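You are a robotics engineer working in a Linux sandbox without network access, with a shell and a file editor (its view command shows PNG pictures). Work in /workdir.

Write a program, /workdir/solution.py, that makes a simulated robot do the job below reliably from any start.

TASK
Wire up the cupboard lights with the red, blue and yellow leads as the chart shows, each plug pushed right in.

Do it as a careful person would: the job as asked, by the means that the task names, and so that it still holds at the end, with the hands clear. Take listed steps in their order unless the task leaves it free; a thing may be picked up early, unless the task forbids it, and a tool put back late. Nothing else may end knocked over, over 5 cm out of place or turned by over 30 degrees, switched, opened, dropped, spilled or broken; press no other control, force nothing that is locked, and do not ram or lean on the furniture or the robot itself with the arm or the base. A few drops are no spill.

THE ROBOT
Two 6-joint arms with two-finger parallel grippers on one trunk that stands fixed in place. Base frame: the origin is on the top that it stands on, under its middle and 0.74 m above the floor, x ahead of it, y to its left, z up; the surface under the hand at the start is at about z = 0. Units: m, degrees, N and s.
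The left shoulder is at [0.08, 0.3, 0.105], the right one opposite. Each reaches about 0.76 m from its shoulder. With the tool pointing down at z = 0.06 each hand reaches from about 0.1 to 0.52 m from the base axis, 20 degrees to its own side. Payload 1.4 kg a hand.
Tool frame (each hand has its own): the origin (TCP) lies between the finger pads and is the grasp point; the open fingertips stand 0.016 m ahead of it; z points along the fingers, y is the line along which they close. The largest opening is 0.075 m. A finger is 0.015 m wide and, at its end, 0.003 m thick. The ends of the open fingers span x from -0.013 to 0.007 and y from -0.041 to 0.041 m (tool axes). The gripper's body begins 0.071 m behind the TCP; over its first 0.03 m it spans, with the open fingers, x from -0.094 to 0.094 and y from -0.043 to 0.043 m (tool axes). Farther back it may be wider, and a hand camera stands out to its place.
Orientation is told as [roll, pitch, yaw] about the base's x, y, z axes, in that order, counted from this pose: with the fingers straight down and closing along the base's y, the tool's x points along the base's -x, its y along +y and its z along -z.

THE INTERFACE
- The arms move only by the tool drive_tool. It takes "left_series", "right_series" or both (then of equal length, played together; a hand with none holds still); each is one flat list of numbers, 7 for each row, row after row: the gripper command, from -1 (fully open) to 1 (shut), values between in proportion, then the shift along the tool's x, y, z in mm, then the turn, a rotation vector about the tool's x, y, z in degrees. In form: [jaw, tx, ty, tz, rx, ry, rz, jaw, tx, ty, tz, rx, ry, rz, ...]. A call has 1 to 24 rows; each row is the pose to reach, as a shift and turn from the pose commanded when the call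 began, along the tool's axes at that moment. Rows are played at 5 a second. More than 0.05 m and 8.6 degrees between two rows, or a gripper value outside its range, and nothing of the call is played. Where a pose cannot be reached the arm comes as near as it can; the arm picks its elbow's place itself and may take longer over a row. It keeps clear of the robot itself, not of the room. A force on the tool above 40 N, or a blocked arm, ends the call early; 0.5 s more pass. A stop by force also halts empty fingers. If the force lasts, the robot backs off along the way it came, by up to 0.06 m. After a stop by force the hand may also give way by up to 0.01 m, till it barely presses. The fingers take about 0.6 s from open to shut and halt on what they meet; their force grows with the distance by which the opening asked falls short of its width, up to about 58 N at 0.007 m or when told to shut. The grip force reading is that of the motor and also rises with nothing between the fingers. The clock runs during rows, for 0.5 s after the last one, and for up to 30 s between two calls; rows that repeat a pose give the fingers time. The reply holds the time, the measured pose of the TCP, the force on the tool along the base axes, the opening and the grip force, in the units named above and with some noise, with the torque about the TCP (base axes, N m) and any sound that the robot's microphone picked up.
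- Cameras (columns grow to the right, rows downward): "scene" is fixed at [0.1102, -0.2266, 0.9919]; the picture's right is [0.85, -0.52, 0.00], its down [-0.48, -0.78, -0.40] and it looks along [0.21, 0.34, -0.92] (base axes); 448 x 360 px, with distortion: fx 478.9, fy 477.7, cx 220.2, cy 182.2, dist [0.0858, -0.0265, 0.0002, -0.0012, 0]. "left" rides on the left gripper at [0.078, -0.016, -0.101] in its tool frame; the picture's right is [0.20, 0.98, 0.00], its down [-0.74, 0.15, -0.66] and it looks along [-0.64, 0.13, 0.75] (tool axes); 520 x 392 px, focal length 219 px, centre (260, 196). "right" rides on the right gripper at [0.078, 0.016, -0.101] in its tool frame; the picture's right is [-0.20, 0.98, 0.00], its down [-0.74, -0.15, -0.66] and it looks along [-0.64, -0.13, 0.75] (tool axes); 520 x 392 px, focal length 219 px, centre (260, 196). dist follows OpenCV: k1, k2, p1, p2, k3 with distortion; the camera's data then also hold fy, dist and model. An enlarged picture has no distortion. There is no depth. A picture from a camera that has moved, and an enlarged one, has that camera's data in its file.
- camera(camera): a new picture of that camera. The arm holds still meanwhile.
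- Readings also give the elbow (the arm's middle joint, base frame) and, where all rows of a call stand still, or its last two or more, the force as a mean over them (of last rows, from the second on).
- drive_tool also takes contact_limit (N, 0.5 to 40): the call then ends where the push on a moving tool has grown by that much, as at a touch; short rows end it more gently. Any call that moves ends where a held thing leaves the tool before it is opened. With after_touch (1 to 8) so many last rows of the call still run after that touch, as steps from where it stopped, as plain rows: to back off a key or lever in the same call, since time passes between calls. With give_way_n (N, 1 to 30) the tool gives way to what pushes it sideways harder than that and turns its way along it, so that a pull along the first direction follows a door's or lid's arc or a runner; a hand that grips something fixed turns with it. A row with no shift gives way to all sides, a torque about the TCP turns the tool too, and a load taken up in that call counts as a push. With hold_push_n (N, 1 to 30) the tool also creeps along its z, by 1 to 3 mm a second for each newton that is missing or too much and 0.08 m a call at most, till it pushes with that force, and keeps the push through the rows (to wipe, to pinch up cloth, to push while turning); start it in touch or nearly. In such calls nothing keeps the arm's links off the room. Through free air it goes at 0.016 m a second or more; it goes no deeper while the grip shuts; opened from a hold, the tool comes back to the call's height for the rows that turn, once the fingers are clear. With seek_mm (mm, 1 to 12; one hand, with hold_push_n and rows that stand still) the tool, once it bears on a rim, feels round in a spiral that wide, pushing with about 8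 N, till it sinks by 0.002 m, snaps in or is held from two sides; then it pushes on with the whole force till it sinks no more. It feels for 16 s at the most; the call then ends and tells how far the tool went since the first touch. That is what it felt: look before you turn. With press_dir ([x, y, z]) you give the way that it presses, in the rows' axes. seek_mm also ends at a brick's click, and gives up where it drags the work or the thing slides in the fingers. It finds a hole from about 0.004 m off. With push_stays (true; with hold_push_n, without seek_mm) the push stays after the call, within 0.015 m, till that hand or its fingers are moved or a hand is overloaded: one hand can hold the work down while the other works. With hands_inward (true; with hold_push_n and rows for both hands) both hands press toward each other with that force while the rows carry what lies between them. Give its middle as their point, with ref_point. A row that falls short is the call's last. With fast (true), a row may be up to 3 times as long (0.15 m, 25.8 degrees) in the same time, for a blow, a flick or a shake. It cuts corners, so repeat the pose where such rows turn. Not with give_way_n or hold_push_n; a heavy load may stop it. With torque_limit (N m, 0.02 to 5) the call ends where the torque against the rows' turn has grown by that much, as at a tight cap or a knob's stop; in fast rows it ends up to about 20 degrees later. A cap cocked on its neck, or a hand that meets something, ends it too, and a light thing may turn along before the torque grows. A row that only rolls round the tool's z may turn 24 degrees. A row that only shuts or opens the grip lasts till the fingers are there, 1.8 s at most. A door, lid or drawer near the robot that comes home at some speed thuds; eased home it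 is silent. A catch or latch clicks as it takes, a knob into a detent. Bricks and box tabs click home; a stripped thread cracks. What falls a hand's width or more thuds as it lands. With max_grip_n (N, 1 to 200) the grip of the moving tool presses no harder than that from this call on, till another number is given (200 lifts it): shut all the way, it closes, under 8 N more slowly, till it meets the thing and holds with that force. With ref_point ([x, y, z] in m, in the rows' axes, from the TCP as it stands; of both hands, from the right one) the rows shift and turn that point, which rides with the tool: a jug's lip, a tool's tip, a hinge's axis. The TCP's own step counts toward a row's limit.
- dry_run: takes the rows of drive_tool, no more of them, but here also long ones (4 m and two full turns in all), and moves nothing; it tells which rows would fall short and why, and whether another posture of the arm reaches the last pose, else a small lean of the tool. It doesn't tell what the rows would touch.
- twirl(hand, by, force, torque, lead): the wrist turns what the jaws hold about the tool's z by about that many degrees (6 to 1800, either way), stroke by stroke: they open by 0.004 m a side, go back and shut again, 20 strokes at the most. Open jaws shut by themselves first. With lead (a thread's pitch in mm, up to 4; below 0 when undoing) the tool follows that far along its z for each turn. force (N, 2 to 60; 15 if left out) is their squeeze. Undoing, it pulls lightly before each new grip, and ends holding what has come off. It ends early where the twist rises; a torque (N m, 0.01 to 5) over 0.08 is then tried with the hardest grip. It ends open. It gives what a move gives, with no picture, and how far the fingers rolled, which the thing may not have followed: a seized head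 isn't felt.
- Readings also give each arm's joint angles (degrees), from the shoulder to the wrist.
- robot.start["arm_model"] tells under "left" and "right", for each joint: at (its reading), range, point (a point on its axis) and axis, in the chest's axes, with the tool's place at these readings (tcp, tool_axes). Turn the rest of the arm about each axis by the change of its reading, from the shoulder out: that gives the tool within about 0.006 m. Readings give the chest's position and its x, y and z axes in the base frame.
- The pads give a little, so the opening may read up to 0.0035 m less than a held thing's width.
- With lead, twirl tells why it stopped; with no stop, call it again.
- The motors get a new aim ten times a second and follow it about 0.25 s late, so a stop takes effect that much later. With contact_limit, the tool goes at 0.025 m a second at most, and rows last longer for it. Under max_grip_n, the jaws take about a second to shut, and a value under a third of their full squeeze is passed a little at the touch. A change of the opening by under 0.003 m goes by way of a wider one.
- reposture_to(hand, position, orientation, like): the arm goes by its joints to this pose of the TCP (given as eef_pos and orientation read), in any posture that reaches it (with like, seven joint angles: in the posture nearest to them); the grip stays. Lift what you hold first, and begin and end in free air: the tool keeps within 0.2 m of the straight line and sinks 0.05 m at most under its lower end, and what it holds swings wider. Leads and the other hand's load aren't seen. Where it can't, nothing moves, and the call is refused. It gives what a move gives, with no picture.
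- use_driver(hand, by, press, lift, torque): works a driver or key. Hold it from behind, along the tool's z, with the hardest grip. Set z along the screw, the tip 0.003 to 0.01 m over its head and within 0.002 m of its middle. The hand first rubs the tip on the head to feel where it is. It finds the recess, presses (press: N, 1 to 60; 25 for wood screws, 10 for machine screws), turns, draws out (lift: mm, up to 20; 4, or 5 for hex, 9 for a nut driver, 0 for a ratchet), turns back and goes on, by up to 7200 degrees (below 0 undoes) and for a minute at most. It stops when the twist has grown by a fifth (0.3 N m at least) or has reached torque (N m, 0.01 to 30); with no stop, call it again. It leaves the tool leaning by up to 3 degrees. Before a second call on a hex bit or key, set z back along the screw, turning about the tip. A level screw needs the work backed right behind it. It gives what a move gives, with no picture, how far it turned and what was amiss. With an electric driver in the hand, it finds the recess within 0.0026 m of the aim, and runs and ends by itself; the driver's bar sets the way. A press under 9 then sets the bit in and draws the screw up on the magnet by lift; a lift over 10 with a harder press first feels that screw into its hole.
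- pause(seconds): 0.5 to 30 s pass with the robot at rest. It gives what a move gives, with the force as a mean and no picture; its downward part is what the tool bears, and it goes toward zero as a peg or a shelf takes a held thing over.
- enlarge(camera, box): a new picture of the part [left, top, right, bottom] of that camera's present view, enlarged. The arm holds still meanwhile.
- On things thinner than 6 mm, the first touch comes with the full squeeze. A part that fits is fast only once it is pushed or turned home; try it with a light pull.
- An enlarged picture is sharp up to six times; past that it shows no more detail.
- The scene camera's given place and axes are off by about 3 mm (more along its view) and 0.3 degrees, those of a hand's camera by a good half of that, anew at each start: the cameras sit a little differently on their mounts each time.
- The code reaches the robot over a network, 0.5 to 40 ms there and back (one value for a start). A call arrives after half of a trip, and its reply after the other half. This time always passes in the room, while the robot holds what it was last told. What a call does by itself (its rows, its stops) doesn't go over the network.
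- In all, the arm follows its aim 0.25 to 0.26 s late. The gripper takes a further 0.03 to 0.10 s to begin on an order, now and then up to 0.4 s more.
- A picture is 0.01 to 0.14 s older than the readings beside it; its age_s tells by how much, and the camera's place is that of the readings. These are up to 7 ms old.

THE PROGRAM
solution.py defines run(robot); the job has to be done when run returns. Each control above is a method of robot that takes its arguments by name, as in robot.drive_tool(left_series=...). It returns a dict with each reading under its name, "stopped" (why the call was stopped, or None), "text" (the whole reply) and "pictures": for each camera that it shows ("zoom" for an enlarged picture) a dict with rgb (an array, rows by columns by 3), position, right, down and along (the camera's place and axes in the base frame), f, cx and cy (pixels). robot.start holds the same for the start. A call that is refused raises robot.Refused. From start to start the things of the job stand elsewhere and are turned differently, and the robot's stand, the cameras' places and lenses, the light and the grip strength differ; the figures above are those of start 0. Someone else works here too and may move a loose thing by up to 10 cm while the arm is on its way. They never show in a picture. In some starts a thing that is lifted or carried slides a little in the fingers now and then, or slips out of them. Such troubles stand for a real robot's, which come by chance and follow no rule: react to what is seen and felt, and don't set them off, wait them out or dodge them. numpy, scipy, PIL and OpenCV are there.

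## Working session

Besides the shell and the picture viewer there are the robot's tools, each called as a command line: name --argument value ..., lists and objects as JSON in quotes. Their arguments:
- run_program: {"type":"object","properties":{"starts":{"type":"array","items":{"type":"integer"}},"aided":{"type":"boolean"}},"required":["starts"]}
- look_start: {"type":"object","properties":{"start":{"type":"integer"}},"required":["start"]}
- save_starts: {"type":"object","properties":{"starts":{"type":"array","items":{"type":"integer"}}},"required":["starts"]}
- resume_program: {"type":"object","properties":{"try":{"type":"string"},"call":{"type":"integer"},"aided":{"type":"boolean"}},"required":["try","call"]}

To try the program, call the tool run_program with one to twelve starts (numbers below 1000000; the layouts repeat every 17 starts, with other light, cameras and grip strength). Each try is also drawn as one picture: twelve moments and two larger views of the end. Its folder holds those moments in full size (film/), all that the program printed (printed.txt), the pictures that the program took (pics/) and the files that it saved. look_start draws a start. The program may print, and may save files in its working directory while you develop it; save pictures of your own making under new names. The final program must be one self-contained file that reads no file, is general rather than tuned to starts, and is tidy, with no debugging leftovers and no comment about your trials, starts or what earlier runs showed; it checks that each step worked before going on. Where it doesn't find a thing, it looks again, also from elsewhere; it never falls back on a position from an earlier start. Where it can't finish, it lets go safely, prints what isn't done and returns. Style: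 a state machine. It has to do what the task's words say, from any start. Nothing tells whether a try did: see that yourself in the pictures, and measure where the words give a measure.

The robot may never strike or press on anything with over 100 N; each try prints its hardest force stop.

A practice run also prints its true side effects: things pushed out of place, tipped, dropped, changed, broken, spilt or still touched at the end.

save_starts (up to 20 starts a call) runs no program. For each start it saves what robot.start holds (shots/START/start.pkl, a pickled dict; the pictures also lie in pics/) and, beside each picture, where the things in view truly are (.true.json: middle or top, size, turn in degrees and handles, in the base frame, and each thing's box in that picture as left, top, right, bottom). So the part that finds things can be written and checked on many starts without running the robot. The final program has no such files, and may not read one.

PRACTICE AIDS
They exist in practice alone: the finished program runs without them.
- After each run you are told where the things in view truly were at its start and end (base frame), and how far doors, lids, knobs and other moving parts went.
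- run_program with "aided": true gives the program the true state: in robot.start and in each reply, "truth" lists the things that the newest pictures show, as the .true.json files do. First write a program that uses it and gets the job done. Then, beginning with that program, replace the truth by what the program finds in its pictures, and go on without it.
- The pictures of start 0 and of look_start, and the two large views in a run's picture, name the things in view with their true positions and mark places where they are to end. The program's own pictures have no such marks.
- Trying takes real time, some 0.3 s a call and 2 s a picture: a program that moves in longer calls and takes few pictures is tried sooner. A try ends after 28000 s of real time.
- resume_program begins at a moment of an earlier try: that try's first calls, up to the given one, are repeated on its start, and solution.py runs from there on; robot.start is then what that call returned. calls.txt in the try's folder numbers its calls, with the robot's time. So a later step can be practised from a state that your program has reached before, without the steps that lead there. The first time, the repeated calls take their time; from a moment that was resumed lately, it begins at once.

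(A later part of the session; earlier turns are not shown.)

```bash
cd /workdir && wc -l src/*.py && cat src/a_geom.py src/b_board.py
```

```text
  129 src/a_geom.py
  219 src/b_board.py
  174 src/c_plug.py
  132 src/d_bench.py
  242 src/e_arm.py
  191 src/f_plan.py
  362 src/g_job.py
 1449 total
"""Wires up the cupboard lights: a state machine that finds the leads and plugs them in by the chart."""

from collections import Counter, namedtuple
from contextlib import suppress
from dataclasses import dataclass
from enum import Enum, auto
from itertools import chain, islice, product

import cv2
import numpy as np
from scipy.sparse import csgraph
from scipy.spatial import cKDTree
from scipy.spatial.transform import Rotation

MM = 1e-3
DEG = np.pi / 180
X, Y, Z = np.eye(3)
HANDS = ("left", "right")


# ---------------------------------------------------------------- geometry

def turn(vector):
    return cv2.Rodrigues(np.asarray(vector, float))[0]


def turn_vector(matrix):
    return Rotation.from_matrix(matrix).as_rotvec()


def skew(v):
    return np.array([[0, -v[2], v[1]], [v[2], 0, -v[0]], [-v[1], v[0], 0]])


def norm(v):
    return np.linalg.norm(v, axis=-1)


def wrap(angle):
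    return (angle + np.pi) % (2 * np.pi) - np.pi


def resample(line, spacing):
    """Evenly spaced points along a line."""
    way = np.r_[0, np.cumsum(norm(np.diff(line, axis=0)))]
    return np.array([np.interp(np.arange(0, way[-1] + 1e-9, spacing), way, c) for c in line.T]).T


def pointing(yaw=0.0, pitch=0.0, roll=0.0):
    """Tool axes, counted from fingers straight down; a negative pitch points them ahead."""
    return turn(Z * yaw) @ turn(Y * pitch) @ turn(X * roll) @ np.diag([-1.0, 1.0, -1.0])


class Pose:
    """A place p and axes R. A step is a shift and a turn about p, both in the outer frame."""

    def __init__(self, p, R=np.eye(3)):
        self.p, self.R = np.array(p, float), np.array(R, float)

    def __matmul__(self, other):
        if isinstance(other, Pose):
            return Pose(self.p + self.R @ other.p, self.R @ other.R)
        return self.p + np.asarray(other, float) @ self.R.T

    def inverse(self):
        return Pose(-self.p @ self.R, self.R.T)

    def shifted(self, shift):
        return Pose(self.p + shift, self.R)

    def stepped(self, step):
        return Pose(self.p + step[:3], turn(step[3:]) @ self.R)

    def step_to(self, other):
        return np.r_[other.p - self.p, turn_vector(other.R @ self.R.T)]

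    @property
    def heading(self):
        return np.arctan2(self.R[1, 0], self.R[0, 0])


class View:
    """A picture and the pose of the camera that took it."""

    def __init__(self, picture, pose):
        self.rgb = picture["rgb"].astype(np.float32)
        self.gray = self.rgb.mean(axis=2)
        self.f = picture["f"]
        self.centre = np.array([picture["cx"], picture["cy"]])
        self.size = np.array(self.gray.shape[::-1])
        self.pose = pose
        self.marks = 0
        self.tints = {}

    def depth(self, points):
        return (points - self.pose.p) @ self.pose.R[:, 2]

    def project(self, points):
        d = (points - self.pose.p) @ self.pose.R
        return self.centre + self.f * d[..., :2] / np.maximum(d[..., 2:], MM)

    def hit(self, pixels, height):
        """Where the rays of these pixels meet a level plane; far away where they don't."""
        flat = (np.asarray(pixels, float) - self.centre) / self.f
        rays = np.concatenate([flat, np.ones_like(flat[..., :1])], axis=-1) @ self.pose.R.T
        return self.pose.p + rays * (height - self.pose.p[2]) / np.minimum(rays[..., 2:], -1e-3)

    def sample(self, image, pixels):
        at = (pixels - 0.5).astype(np.float32)
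        return cv2.remap(image, at[..., 0], at[..., 1], cv2.INTER_LINEAR, borderMode=cv2.BORDER_REPLICATE)

    def shows(self, pixels, margin=0):
        return np.all((pixels > margin) & (pixels < self.size - margin), axis=-1)

    def slope(self, point):
        """How a point's pixel changes as the point shifts."""
        d = (point - self.pose.p) @ self.pose.R
        return self.f / d[2] * np.array([[1, 0, -d[0] / d[2]], [0, 1, -d[1] / d[2]]]) @ self.pose.R.T

    def camera_slope(self, point):
        """How a point's pixel changes as the camera steps."""
        slope = self.slope(point)
        return np.hstack([-slope, slope @ skew(point - self.pose.p)])


def camera_pose(picture):
    axes = np.array([picture["right"], picture["down"], picture["along"]], float).T
    return Pose(picture["position"], Rotation.from_matrix(axes).as_matrix())


# ---------------------------------------------------------------- the board
# All planning is done in the board's frame: x = 0 is the plane of the socket faces, +x leads
# into the sockets, y runs along the board to the left and z = 0 is the bench. Sizes are in mm.

SOCKET_HEIGHT = 31.0
SOCKETS = {
    "light A IN": 234.0, "light A LINK": 198.0, "driver OUT": 87.0, "switch IN": -81.0,
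    "switch AUX": -113.0, "switch OUT": -145.0, "light B IN": -199.0, "light B LINK": -235.0,
}
CHART = (
    ("red", "driver OUT", "switch IN"),
    ("blue", "switch OUT", "light B IN"),
    ("yellow", "light B LINK", "light A IN"),
)
BOARD_BOXES = np.array([  # lowest and highest corner of the plank and of what stands on it
    [[-3, -260, 0], [103, 260, 20]],
    [[0, 180, 20], [90, 252, 45]],
    [[0, 64, 20], [60, 144, 49]],
    [[0, -161, 20], [48, -65, 45]],
    [[0, -253, 20], [90, -181, 45]],
]) * MM
DOTS = 10  # per mm, in the drawings of the marks


def socket_place(name):
    return np.array([0.0, SOCKETS[name], SOCKET_HEIGHT]) * MM


def arc(x, y, rx, ry, start, end):
    angles = np.linspace(start, end, 17) * DEG
    return list(zip(x + rx * np.cos(angles), y + ry * np.sin(angles)))


def stem(x):
    return [(x, -0.2), (x, 1.2)]


LETTERS = {  # width and strokes, in letter heights
    "A": (1.050, [[(.1, -.1), (.49, 1)], [(.56, 1), (.95, -.1)], [(.3, .335), (.75, .335)]]),
    "B": (1.050, [stem(.2), [(.2, .93), *arc(.58, .725, .24, .205, 90, -90), (.2, .52)],
                  [*arc(.62, .295, .26, .225, 90, -90), (.2, .07)]]),
    "C": (1.050, [arc(.56, .5, .4, .43, 35, 325)]),
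    "H": (1.050, [stem(.2), stem(.85), [(.2, .51), (.85, .51)]]),
    "I": (0.404, [stem(.2)]),
    "K": (1.050, [stem(.2), [(.28, .42), (.98, 1.12)], [(.48, .55), (1, -.1)]]),
    "L": (0.888, [[(.2, 1.2), (.2, .07), (.76, .07)]]),
    "N": (1.050, [stem(.19), stem(.86), [(.25, 1), (.8, 0)]]),
    "O": (1.131, [arc(.565, .5, .4, .43, 0, 360)]),
    "S": (0.969, [arc(.48, .73, .29, .2, 20, 270) + arc(.49, .29, .32, .22, 90, -165)]),
    "T": (0.888, [[(.444, -.2), (.444, .93)], [(.1, .93), (.79, .93)]]),
    "U": (1.050, [[(.19, 1.2), *arc(.525, .38, .335, .31, 180, 360), (.86, 1.2)]]),
    "W": (1.372, [[(.08, 1.1), (.35, 0), (.686, .95), (1.02, 0), (1.29, 1.1)]]),
    "X": (0.969, [[(.06, -.1), (.87, 1.1)], [(.1, 1.1), (.91, -.1)]]),
}


def draw_word(word, height):
    size = height * DOTS
    length = sum(LETTERS[c][0] for c in word) * size
    image = np.zeros((int(size + 4 * DOTS), int(length + 2 * DOTS)), np.uint8)
    middle = (np.array(image.shape[::-1]) - 1) / 2
    pen = middle + [-length / 2, size / 2]
    for letter in word:
        width, strokes = LETTERS[letter]
        lines = [np.round((np.array(s) * [size, -size] + pen) * 16).astype(np.int32) for s in strokes]
        cv2.polylines(image, lines, False, 255, round(0.18 * size), cv2.LINE_AA, 4)
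        pen = pen + [width * size, 0]
    band = np.clip(size / 2 + 0.5 - abs(np.arange(len(image)) - middle[1]), 0, 1)
    return image * band[:, None] / 255


def grid(half):
    steps = (np.arange(2 * half * DOTS) + 0.5) / DOTS - half
    return np.meshgrid(steps, -steps)


def draw_disc(radius, half):
    return np.clip((radius - np.hypot(*grid(half))) * DOTS + 0.5, 0, 1)


class Mark:
    """A flat pattern on the board, on a top face or (up = Z) on a socket face."""

    def __init__(self, place, image, up=X):
        self.place = np.array(place, float) * MM
        self.image = image.astype(np.float32)
        self.right, self.up = -Y, up

    def find(self, view, reach, least, most=1):
        """Pixels within reach of the expected one that look like the mark, with their scores."""
        sight = view.pose.p - self.place
        expected = view.project(self.place)
        if (sight @ np.cross(self.right, self.up) < 0.22 * norm(sight)
                or view.depth(self.place) < 30 * MM or not view.shows(expected, -reach)):
            return []
        scale = norm(view.project(self.place + MM * np.array([self.right, self.up])) - expected)
        extent = np.array(self.image.shape[::-1]) / DOTS
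        if min(extent * scale) < 4.5:
            return []
        size = np.clip(np.round(extent * scale * (1.5 if reach < 12 else 1)), 7, 90).astype(int)
        pitch = extent / size
        blur = 0.9 * DOTS / scale
        pattern = cv2.GaussianBlur(self.image, (0, 0), blur[0], sigmaY=blur[1], borderType=cv2.BORDER_REPLICATE)
        pattern = cv2.resize(pattern, tuple(size), interpolation=cv2.INTER_AREA)
        border = (np.minimum(reach / scale, 1.3 * reach / scale[0]) / pitch).astype(int) + 2
        across, down = ((np.arange(n + 2 * b) + 0.5 - n / 2 - b) * d for n, b, d in zip(size, border, pitch))
        pixels = view.project(self.place + MM * (across[None, :, None] * self.right - down[:, None, None] * self.up))
        score = cv2.matchTemplate(view.sample(view.gray, pixels), pattern, cv2.TM_CCOEFF_NORMED)
        seen, (w, h) = view.shows(pixels), size - 1
        whole = seen[:-h, :-w] & seen[h:, :-w] & seen[:-h, w:] & seen[h:, w:]
        whole = cv2.erode(whole.astype(np.uint8), np.ones((3, 3)), borderValue=0) > 0
        peaks = whole & (score > least) & (score == cv2.dilate(score, np.ones((5, 5))))
        found = []
        for i, j in sorted(zip(*np.nonzero(peaks)), key=lambda at: -score[at])[:most]:
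            offset = (np.array([j, i]) + summit(score[i - 1:i + 2, j - 1:j + 2]) - border) * pitch * MM
            found.append((view.project(self.place + offset[0] * self.right - offset[1] * self.up), score[i, j]))
        return found


def summit(n):
    """Where a 3 by 3 block of values peaks, from its middle."""
    n = n.astype(float)
    mixed = (n[2, 2] + n[0, 0] - n[0, 2] - n[2, 0]) / 4
    curve = np.array([[n[1, 2] + n[1, 0] - 2 * n[1, 1], mixed], [mixed, n[2, 1] + n[0, 1] - 2 * n[1, 1]]])
    slope = np.array([n[1, 2] - n[1, 0], n[2, 1] - n[0, 1]]) / 2
    return np.clip(-np.linalg.solve(curve - 1e-6 * np.eye(2), slope), -1, 1)


def board_marks():
    marks = [Mark((9.7, 87.2, 48.6), draw_word("OUT", 6.95)), Mark((33.65, -145.8, 44.6), -draw_disc(7.8, 10))]
    words = [("IN", 8.7, (9.7, -80.7, 44.6)), ("AUX", 6.85, (9.7, -112.7, 44.6)),
             ("OUT", 6.95, (9.7, -144.7, 44.6)), ("SWITCH", 5.4, (33.7, -114.1, 44.6))]
    for lamp, y in (("A", 216.0), ("B", -217.0)):
        words += [("IN", 8.7, (9.7, y + 18.3, 44.6)), ("LI", 7.95, (9.7, y - 9.45, 44.6)),
                  ("NK", 7.95, (9.7, y - 23.1, 44.6)), (lamp, 15.2, (56.6, y + 0.2, 40.9))]
    marks += [Mark(place, -draw_word(word, height)) for word, height, place in words]
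    hole, rim = draw_disc(3.2, 6), draw_disc(3.9, 6) - draw_disc(3.2, 6)
    looks = {"light": -hole - 0.3 * rim, "switch": -hole + 0.3 * rim, "driver": rim - 0.2 * hole}
    marks += [Mark((0, y, SOCKET_HEIGHT), looks[name.split()[0]], Z) for name, y in SOCKETS.items()]
    across, up = grid(3)
    marks += [Mark((x, y, 48.4), (across * side > 0) & (up * end > 0))  # corners of the driver's label
              for side, y in ((1, 139.05), (-1, 70.75)) for end, x in ((1, 23.25), (-1, 53.6))]
    return marks


MARKS = board_marks()


def consistent_matches(view, doubt):
    """The best set of matches that a single camera pose explains, and its score."""
    found = []
    for index, mark in enumerate(MARKS):
        if view.depth(mark.place) > 30 * MM:
            slope = view.camera_slope(mark.place)
            reach = min(3 * np.sqrt(np.linalg.eigvalsh(slope @ doubt @ slope.T)[1]) + 3, 130)
            found += [(index, slope, pixel, pixel - view.project(mark.place), score)
                      for pixel, score in mark.find(view, reach, 0.6, 3)]
    if not found:
        return [], 0
    ids, slopes, pixels, errors, scores = map(np.array, zip(*found))
    noise = np.eye(2) * (0.8 + view.f / 500) ** 2
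    best, best_total = [], 0
    for k in np.argsort(-scores)[:25]:
        step, rest, chosen, total, free = np.zeros(6), doubt, [], 0, np.ones(len(ids), bool)
        while True:
            scatter = slopes @ rest @ slopes.transpose(0, 2, 1) + noise
            misses = errors - slopes @ step
            odd = np.einsum("ni,ni->n", misses, np.linalg.solve(scatter, misses[..., None])[..., 0])
            worth = 40 * (scores - 0.5) - odd / 2 - np.log(np.linalg.det(scatter) / np.linalg.det(noise)) / 2
            worth[~free | (odd > 12)] = -99
            if chosen:
                k = worth.argmax()
                if worth[k] < 0:
                    break
            gain = rest @ slopes[k].T @ np.linalg.inv(scatter[k])
            step, rest = step + gain @ misses[k], rest - gain @ slopes[k] @ rest
            chosen.append(k)
            total += worth[k]
            free &= ids != ids[k]
        if total > best_total:
            best, best_total = chosen, total
    return [(MARKS[ids[k]], pixels[k]) for k in best], best_total


def fit_camera(view, matches, expected, doubt):
    """Moves the view's camera to explain the matches; returns their information and gradient."""
    prior = np.linalg.inv(doubt)
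    for tolerance in (400, 400, 9, 9, 9, 9):
        information, gradient = np.zeros((6, 6)), np.zeros(6)
        for mark, pixel in matches:
            slope, miss = view.camera_slope(mark.place), pixel - view.project(mark.place)
            variance = 0.15 ** 2 + (view.f * 0.04 * MM / norm(mark.place - view.pose.p)) ** 2
            weight = 1 / (variance + miss @ miss / tolerance)
            information += weight * slope.T @ slope
            gradient += weight * slope.T @ miss
        step = np.linalg.solve(information + prior, gradient - prior @ expected.step_to(view.pose))
        view.pose = view.pose.stepped(step)
    return information, gradient - information @ step


def sight_board(view, doubt, fewest=4):
    """Corrects the view's pose by the board's marks. Returns what fit_camera does, or None."""
    expected = view.pose
    matches, _ = consistent_matches(view, doubt)
    zoom = max(1, view.f / 400)
    for reach in (4, 2):
        if len(matches) < fewest:
            break
        fit_camera(view, matches, expected, doubt)
        matches = [(mark, pixel) for mark in MARKS for pixel, _ in mark.find(view, reach * zoom, 0.78)]
    if len(matches) >= fewest:
        result = fit_camera(view, matches, expected, doubt)
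        view.marks = sum(norm(pixel - view.project(mark.place)) < 0.8 * zoom for mark, pixel in matches)
        if view.marks >= fewest:
            return result
    view.pose = expected
    return None
```

```bash
cd /workdir && cat src/c_plug.py src/d_bench.py
```

```text
# ---------------------------------------------------------------- the plugs
# A plug's frame lies in the middle of the body's front face, with x along the pin.

PLUG_WIDTH, PLUG_LENGTH, PIN_LENGTH = np.array([13.0, 25.0, 9.0]) * MM
MIDDLE, TIP = -X * PLUG_LENGTH / 2, X * PIN_LENGTH
# How far a plug may be from where it is expected: along and about its x, y and z, in mm and degrees.
LYING = (20, 20, 0.3, 1.5, 1.5, 30)
GRIPPED = (1, 3, 0.3, 3, 0.7, 5)
CARRIED = (0.5, 0.4, 0.7, 1, 2, 1)
SOCKETED = (6, 0.5, 0.4, 8, 2, 2)
TINTS = {  # a mix of red, green and blue that is zero for grey and wood; the leading channel; the least ratio
    "red": ((1.0, -1.6, 0.6), 0, 0.27),
    "blue": ((-0.6, -0.4, 1.0), 2, 0.24),
    "yellow": ((-0.4, 1.4, -1.0), 1, 0.38),
}


def plug_parts(width=12.7, length=24.9, rounding=1.45, boot=(4.05, 2.35, 36.3)):
    """Points that span the body, the boot and the first bit of the lead."""
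    quarter = np.linspace(0, 90, 5) * DEG
    octant = np.array([(np.cos(a) * np.cos(b), np.cos(a) * np.sin(b), np.sin(a)) for a in quarter for b in quarter])
    corner = np.array([length, width, width]) / 2 + rounding * (octant - 1)
    body = np.vstack([corner * (x, y, z) for x in (-1, 1) for y in (-1, 1) for z in (-1, 1)]) - X * 12.5

    def rings(*cuts):
        return np.array([(-x, y, z) for x, radius in cuts for y, z in arc(0, 0, radius, radius, 0, 360)])

    return body * MM, rings((25, boot[0]), (boot[2], boot[1])) * MM, rings((37, 2.0), (44, 2.6)) * MM


PLUG_PARTS = plug_parts()


def tint(view, colour):
    """How strongly each pixel has the colour, and how far that is above the least for a lead."""
    if colour not in view.tints:
        grey = np.median((view.rgb[::4, ::4] + 4) / (view.gray[::4, ::4, None] + 4), axis=(0, 1))
        rgb = cv2.GaussianBlur(view.rgb / np.clip(grey, 0.8, 1.2).astype(np.float32), (0, 0), 0.6)
        mix, channel, least = TINTS[colour]
        strength = rgb @ np.float32(mix)
        view.tints[colour] = strength, strength / (rgb[..., channel] + 12) / np.float32(least)
    return view.tints[colour]


def colour_mask(view, colour):
    return (tint(view, colour)[1] > 1).astype(np.float32)


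def silhouette(view, points):
    """The corners of the points' outline in the picture: places, pixels and the sides' outward normals."""
    pixels = view.project(points)
    order = cv2.convexHull(pixels.astype(np.float32), returnPoints=False).ravel()
    order = np.r_[order, order[0]]
    sides = np.diff(pixels[order], axis=0)
    return points[order], pixels[order], sides[:, ::-1] * (1, -1) / (norm(sides)[:, None] + 1e-9)


def plug_outline(view, plug, hidden_side=0):
    """Places on the plug's outline, with their pixels and outward normals. A finger may hide one side."""
    shapes = [silhouette(view, plug @ part) for part in PLUG_PARTS]
    scale = view.f / view.depth(plug.p)
    pieces = []
    for shape in shapes[:2]:
        corners, pixels, normals = shape
        way = np.r_[0, np.cumsum(norm(np.diff(pixels, axis=0)))]
        stops = np.linspace(0, way[-1], int(np.clip(way[-1] / scale / (0.6 * MM), 8, 200)), endpoint=False)
        places = np.array([np.interp(stops, way, c) for c in corners.T]).T
        outline = view.project(places)
        x, y, _ = (plug.inverse() @ places).T
        free = (x < -23 * MM) | (hidden_side * y < 2.8 * MM - 0.13 * x) | (hidden_side == 0)
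        for other in shapes:
            if other is not shape:
                free &= (outline @ other[2].T - (other[1][:-1] * other[2]).sum(axis=1)).max(axis=1) > 0.4 * MM * scale
        pieces.append((places[free], outline[free], normals[np.searchsorted(way, stops, "right") - 1][free]))
    return map(np.concatenate, zip(*pieces))


def search_plug(view, colour, guesses, reach, hidden_side=0):
    """The guess, shifted across the line of sight by up to reach, whose outline fits the colour best."""
    mask = colour_mask(view, colour)
    steps = np.arange(-reach, reach + 1e-9, MM)
    shifts = np.stack(np.meshgrid(steps, steps), axis=-1).reshape(-1, 2)
    best = (-1, None)
    for guess in guesses:
        _, outline, normals = plug_outline(view, guess, hidden_side)
        scale = view.f / view.depth(guess.p)
        pixels = outline[None, ::2] + scale * shifts[:, None]
        gap = normals[::2] * max(1.2 * MM * scale, 1)
        score = ((view.sample(mask, pixels - gap) - view.sample(mask, pixels + gap)) * view.shows(pixels)).mean(axis=1)
        if score.max() > best[0]:
            best = (score.max(), guess.shifted(view.pose.R[:, :2] @ shifts[score.argmax()]))
    return best


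def edge_misses(view, colour, outline, normals, reach, blur):
    """How far outside each point of an outline the colour ends, in pixels, and where it does end."""
    strength, ratio = tint(view, colour)
    steps = np.arange(-reach - blur, reach + blur, blur / 6)
    pixels = outline[:, None] + steps[None, :, None] * normals[:, None]
    profile = view.sample(strength, pixels)
    drop = profile[:, :-12] - profile[:, 12:]
    edge = (view.sample(ratio, pixels)[:, :-12] > 0.85) & (drop > 0.45 * profile[:, :-12]) & (drop > 5)
    at = (drop * edge).argmax(axis=1)
    rows = np.arange(len(at))
    window = profile[rows[:, None], at[:, None] + np.arange(13)]
    share = np.clip((window - window[:, -1:]) / np.maximum(drop[rows, at], 1)[:, None], 0, 1)
    return steps[at] + blur / 6 * (share.sum(axis=1) - 0.5), edge[rows, at] & view.shows(outline, reach)


def fit_plug(view, colour, start, expected, freedom, hidden_side=0):
    """Fits a plug's outline to the picture. Returns its pose and the share of the outline that fits."""
    plug, axes = start, np.kron(np.eye(2), expected.R)
    prior = axes / (freedom * np.repeat([MM, DEG], 3)) ** 2 @ axes.T
    for reach in np.array([2.5, 2, 1.5, 1, 0.7, 0.7, 0.7]) * MM:
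        places, outline, normals = plug_outline(view, plug, hidden_side)
        scale = view.f / view.depth(plug.p)
        misses, met = edge_misses(view, colour, outline, normals, max(reach * scale, 2), max(0.4 * MM * scale, 2))
        slopes = view.f * normals @ view.pose.R[:, :2].T - np.outer(((outline - view.centre) * normals).sum(axis=1), view.pose.R[:, 2])
        slopes /= view.depth(places)[:, None]
        slopes = np.hstack([slopes, np.cross(places - plug.p, slopes)])
        noise = max(0.25 * reach * scale, 0.5)
        weights = met / (noise ** 2 + misses ** 2) / (1 + misses ** 2 / (2 * noise) ** 2) / 3
        information = prior + slopes.T @ (weights[:, None] * slopes)
        plug = plug.stepped(np.linalg.solve(information, slopes.T @ (weights * misses) - prior @ expected.step_to(plug)))
    return plug, np.mean(met & (abs(misses) < max(0.45 * MM * scale, 0.9)))


def locate_plug(view, colour, expected, freedom, reach, hidden_side=0):
    """Looks for a plug within reach of where it is expected. Returns what fit_plug does."""
    _, start = search_plug(view, colour, [expected], reach, hidden_side)
    return fit_plug(view, colour, start, expected, freedom, hidden_side)


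def lying(middle, heading):
    R = turn(Z * heading)
    return Pose([middle[0], middle[1], PLUG_WIDTH / 2] - R @ MIDDLE, R)


def on_bench(points):
    """Which points lie on the open bench in front of the board."""
    return (points[..., 0] > -0.32) & (points[..., 0] < -5 * MM) & (abs(points[..., 1]) < 0.32)


def rate_lying(view, colour, guess):
    """Fits a plug on the bench and rates it: the outline must fit and the lead must leave at the back."""
    plug, share = fit_plug(view, colour, guess, guess, LYING)
    axis = np.array([np.linspace(-30, -42, 6), np.linspace(10, 20, 6)])[..., None] * X * MM
    behind, ahead = view.sample(colour_mask(view, colour), view.project(plug @ axis)).mean(axis=1)
    return share + (behind - ahead) / 2, plug


def find_plugs(view, colour):
    """The plugs of a colour that lie on the bench, as (rating, pose)."""
    mask = cv2.morphologyEx(colour_mask(view, colour), cv2.MORPH_CLOSE, np.ones((3, 3))).astype(np.uint8)
    thickness = cv2.distanceTransform(mask, cv2.DIST_L2, 5)
    rows, columns = np.nonzero((thickness > 1.9) & (thickness == cv2.dilate(thickness, np.ones((5, 5)))))
    places = view.hit(np.c_[columns, rows] + 0.5, PLUG_WIDTH / 2)
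    radii = thickness[rows, columns] * view.depth(places) / view.f
    plugs, tried = [], []
    for k in np.argsort(-radii):
        place = places[k]
        if not (5 * MM < radii[k] < 13 * MM and on_bench(place)) or any(norm(place - other) < 16 * MM for other in tried):
            continue
        tried.append(place)
        score, guess = search_plug(view, colour, [lying(place, heading) for heading in np.arange(0, 360, 15) * DEG], 7 * MM)
        if score > 0.35:
            middle = view.hit(view.project(guess @ MIDDLE), PLUG_WIDTH / 2)
            fits = [rate_lying(view, colour, lying(middle, guess.heading + flip)) for flip in (0, np.pi)]
            rating, plug = max(fits, key=lambda fit: fit[0])
            if rating > 0.7 and on_bench(plug @ MIDDLE):
                plugs.append((rating, plug))
    return plugs


# ---------------------------------------------------------------- what lies on the bench
# Obstacles are rows of x, y, z and radius.

LEAD_RADIUS = 2.5 * MM
LEAD_GRIP = 1.5 * MM  # the opening asked for on a lead
LINK = 3 * MM  # between the points of a strand
CELLS = np.mgrid[-320:-5:2, -320:320:2, 2.5:3].transpose(1, 2, 3, 0)[:, :, 0] * MM
NEIGHBOUR_BOXES = np.array([  # room left for the racks and the tool block beyond the board's ends
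    [[-170, -360, 0], [200, -287, 46]],
    [[-170, 300, 0], [60, 360, 30]],
    [[-75, 304, 0], [5, 360, 80]],
    [[-70, 309, 0], [0, 360, 190]],
]) * MM
End = namedtuple("End", "place plug strand")  # a lead's loose end; its plug or its strand may be unseen


def balls(places, radius):
    return np.c_[places, np.broadcast_to(radius, len(places))]


def lid(low, high):
    """Points all over the top of a box."""
    xs, ys = (np.linspace(low[k], high[k], int((high[k] - low[k]) / (8 * MM)) + 2) for k in (0, 1))
    return np.array([(x, y, high[2]) for x in xs for y in ys])


FIXTURES = balls(np.vstack([lid(*box) for box in (*BOARD_BOXES, *NEIGHBOUR_BOXES)]), 0)


def plug_balls(plug):
    along, radii = np.array([(5, -5, -12.5, -20, -31, -41), (3, 7.5, 7.5, 7.5, 4.5, 3)]) * MM
    return balls(plug @ np.outer(along, X), radii)


def trace(points):
    """The middle lines of the strands that the points form; gaps where leads cross are bridged."""
    if len(points) == 0:
        return []
    tree = cKDTree(points)
    links = tree.sparse_distance_matrix(tree, 26 * MM, output_type="coo_matrix").tocsr().power(2)
    count, labels = csgraph.connected_components(links)
    strands = []
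    for members in (np.flatnonzero(labels == label) for label in range(count)):
        end = members[0]
        for _ in range(2):
            costs, before = csgraph.dijkstra(links, indices=end, return_predecessors=True)
            end = members[costs[members].argmax()]
        path = [end]
        while before[path[-1]] >= 0:
            path.append(before[path[-1]])
        line = np.array([points[near].mean(axis=0) for near in tree.query_ball_point(points[path], 7 * MM)])
        strands.append(resample(line, LINK))
    return [strand for strand in strands if len(strand) > 8]


class Bench:
    """The loose plugs and the course of each lead, as some views show them."""

    def __init__(self, views, seated):
        self.seated, self.plugs, self.strands = dict(seated), {}, {}
        for colour in TINTS:
            seen, fits = np.zeros(CELLS.shape[:2], bool), []
            for view in views:
                pixels = view.project(CELLS)
                near = abs(CELLS[..., 1] - view.pose.p[1]) < 0.2
                seen |= near & view.shows(pixels) & (view.sample(colour_mask(view, colour), pixels) > 0.5)
                fits += [(rating + view.f / view.depth(plug.p) / 1e4, plug) for rating, plug in find_plugs(view, colour)]
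            points = CELLS[seen]
            self.strands[colour] = trace(points[::len(points) // 3000 + 1])
            plugs = []
            for _, plug in sorted(fits, key=lambda fit: -fit[0]):
                if all(norm(plug @ MIDDLE - other @ MIDDLE) > 12.5 * MM for other in plugs):
                    plugs.append(plug)
            self.plugs[colour] = [self.facing_out(plug, colour) for plug in plugs[:2]]

    def ways(self, colour, plug=None):
        """A lead's strands, each from either end; with a plug, those that begin on it."""
        ways = [way for strand in self.strands[colour] for way in (strand, strand[::-1])]
        return [way for way in ways if plug is None or norm(way[0] - plug @ MIDDLE) < 25 * MM]

    def facing_out(self, plug, colour):
        """The plug, turned round if its lead seems to leave at its front."""
        ways = [way for way in self.ways(colour, plug) if len(way) > 20]
        backward = ways and all((plug.inverse() @ way[16])[0] > 5 * MM for way in ways)
        return lying(plug @ MIDDLE, plug.heading + np.pi) if backward else plug

    def ends(self, colour):
        """The loose ends of a lead, from right to left."""
        sockets = [socket_place(name) * (0, 1, 0) for name, held in self.seated.items() if held == colour]
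        ends = [End(plug @ MIDDLE, plug, max(self.ways(colour, plug), key=len, default=None))
                for plug in self.plugs[colour][:2 - len(sockets)]]
        for way in sorted(self.ways(colour), key=lambda way: -way[0, 0] - abs(way[0, 1]) / 2):
            taken = sockets + [end.place for end in ends]
            if len(taken) < 2 and len(way) > 15 and all(norm(way[0] - place) > 30 * MM for place in taken):
                ends.append(End(way[0], None, way))
        return sorted(ends, key=lambda end: end.place[1])

    def hard(self):
        """What the gripper must not touch."""
        return np.vstack([FIXTURES, *(plug_balls(Pose(socket_place(name))) for name in self.seated)])

    def loose_plugs(self, but=None):
        plugs = [plug for plugs in self.plugs.values() for plug in plugs if plug is not but]
        return np.vstack([np.zeros((0, 4)), *map(plug_balls, plugs)])

    def leads(self, colour, but, within=12 * MM):
        """The points of all leads, but for those of one colour that lie along a line."""
        points, line = [np.zeros((0, 3))], cKDTree(but)
        for other, strands in self.strands.items():
            points += [strand[(other != colour) | (line.query(strand)[0] > within)] for strand in strands]
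        return balls(np.vstack(points), LEAD_RADIUS)


def follow_plug(view, colour, plug):
    """A lying plug as a nearer view shows it; None if it is no longer there."""
    guesses = [lying(plug @ MIDDLE, plug.heading + swing * DEG) for swing in (0, -8, 8)]
    _, guess = search_plug(view, colour, guesses, 10 * MM)
    rating, found = rate_lying(view, colour, lying(view.hit(view.project(guess @ MIDDLE), PLUG_WIDTH / 2), guess.heading))
    step = plug.step_to(found)
    return found if rating > 0.75 and norm(step[:3]) < 10 * MM and norm(step[3:]) < 15 * DEG else None


def follow_lead(view, colour, pinch):
    """A place on a lead, shifted across it to where a nearer view shows it; None if it is no longer there."""
    across = np.arange(-12, 12.1, 0.5) * MM
    points = np.stack(np.broadcast_arrays(np.arange(-8, 9)[:, None] * MM, across, LEAD_RADIUS), axis=-1)
    cover = view.sample(colour_mask(view, colour), view.project(pinch @ points)).mean(axis=0)
    if cover.max() < 0.5:
        return None
    return pinch.shifted(pinch.R @ Y * np.average(across, weights=cover ** 4))
```

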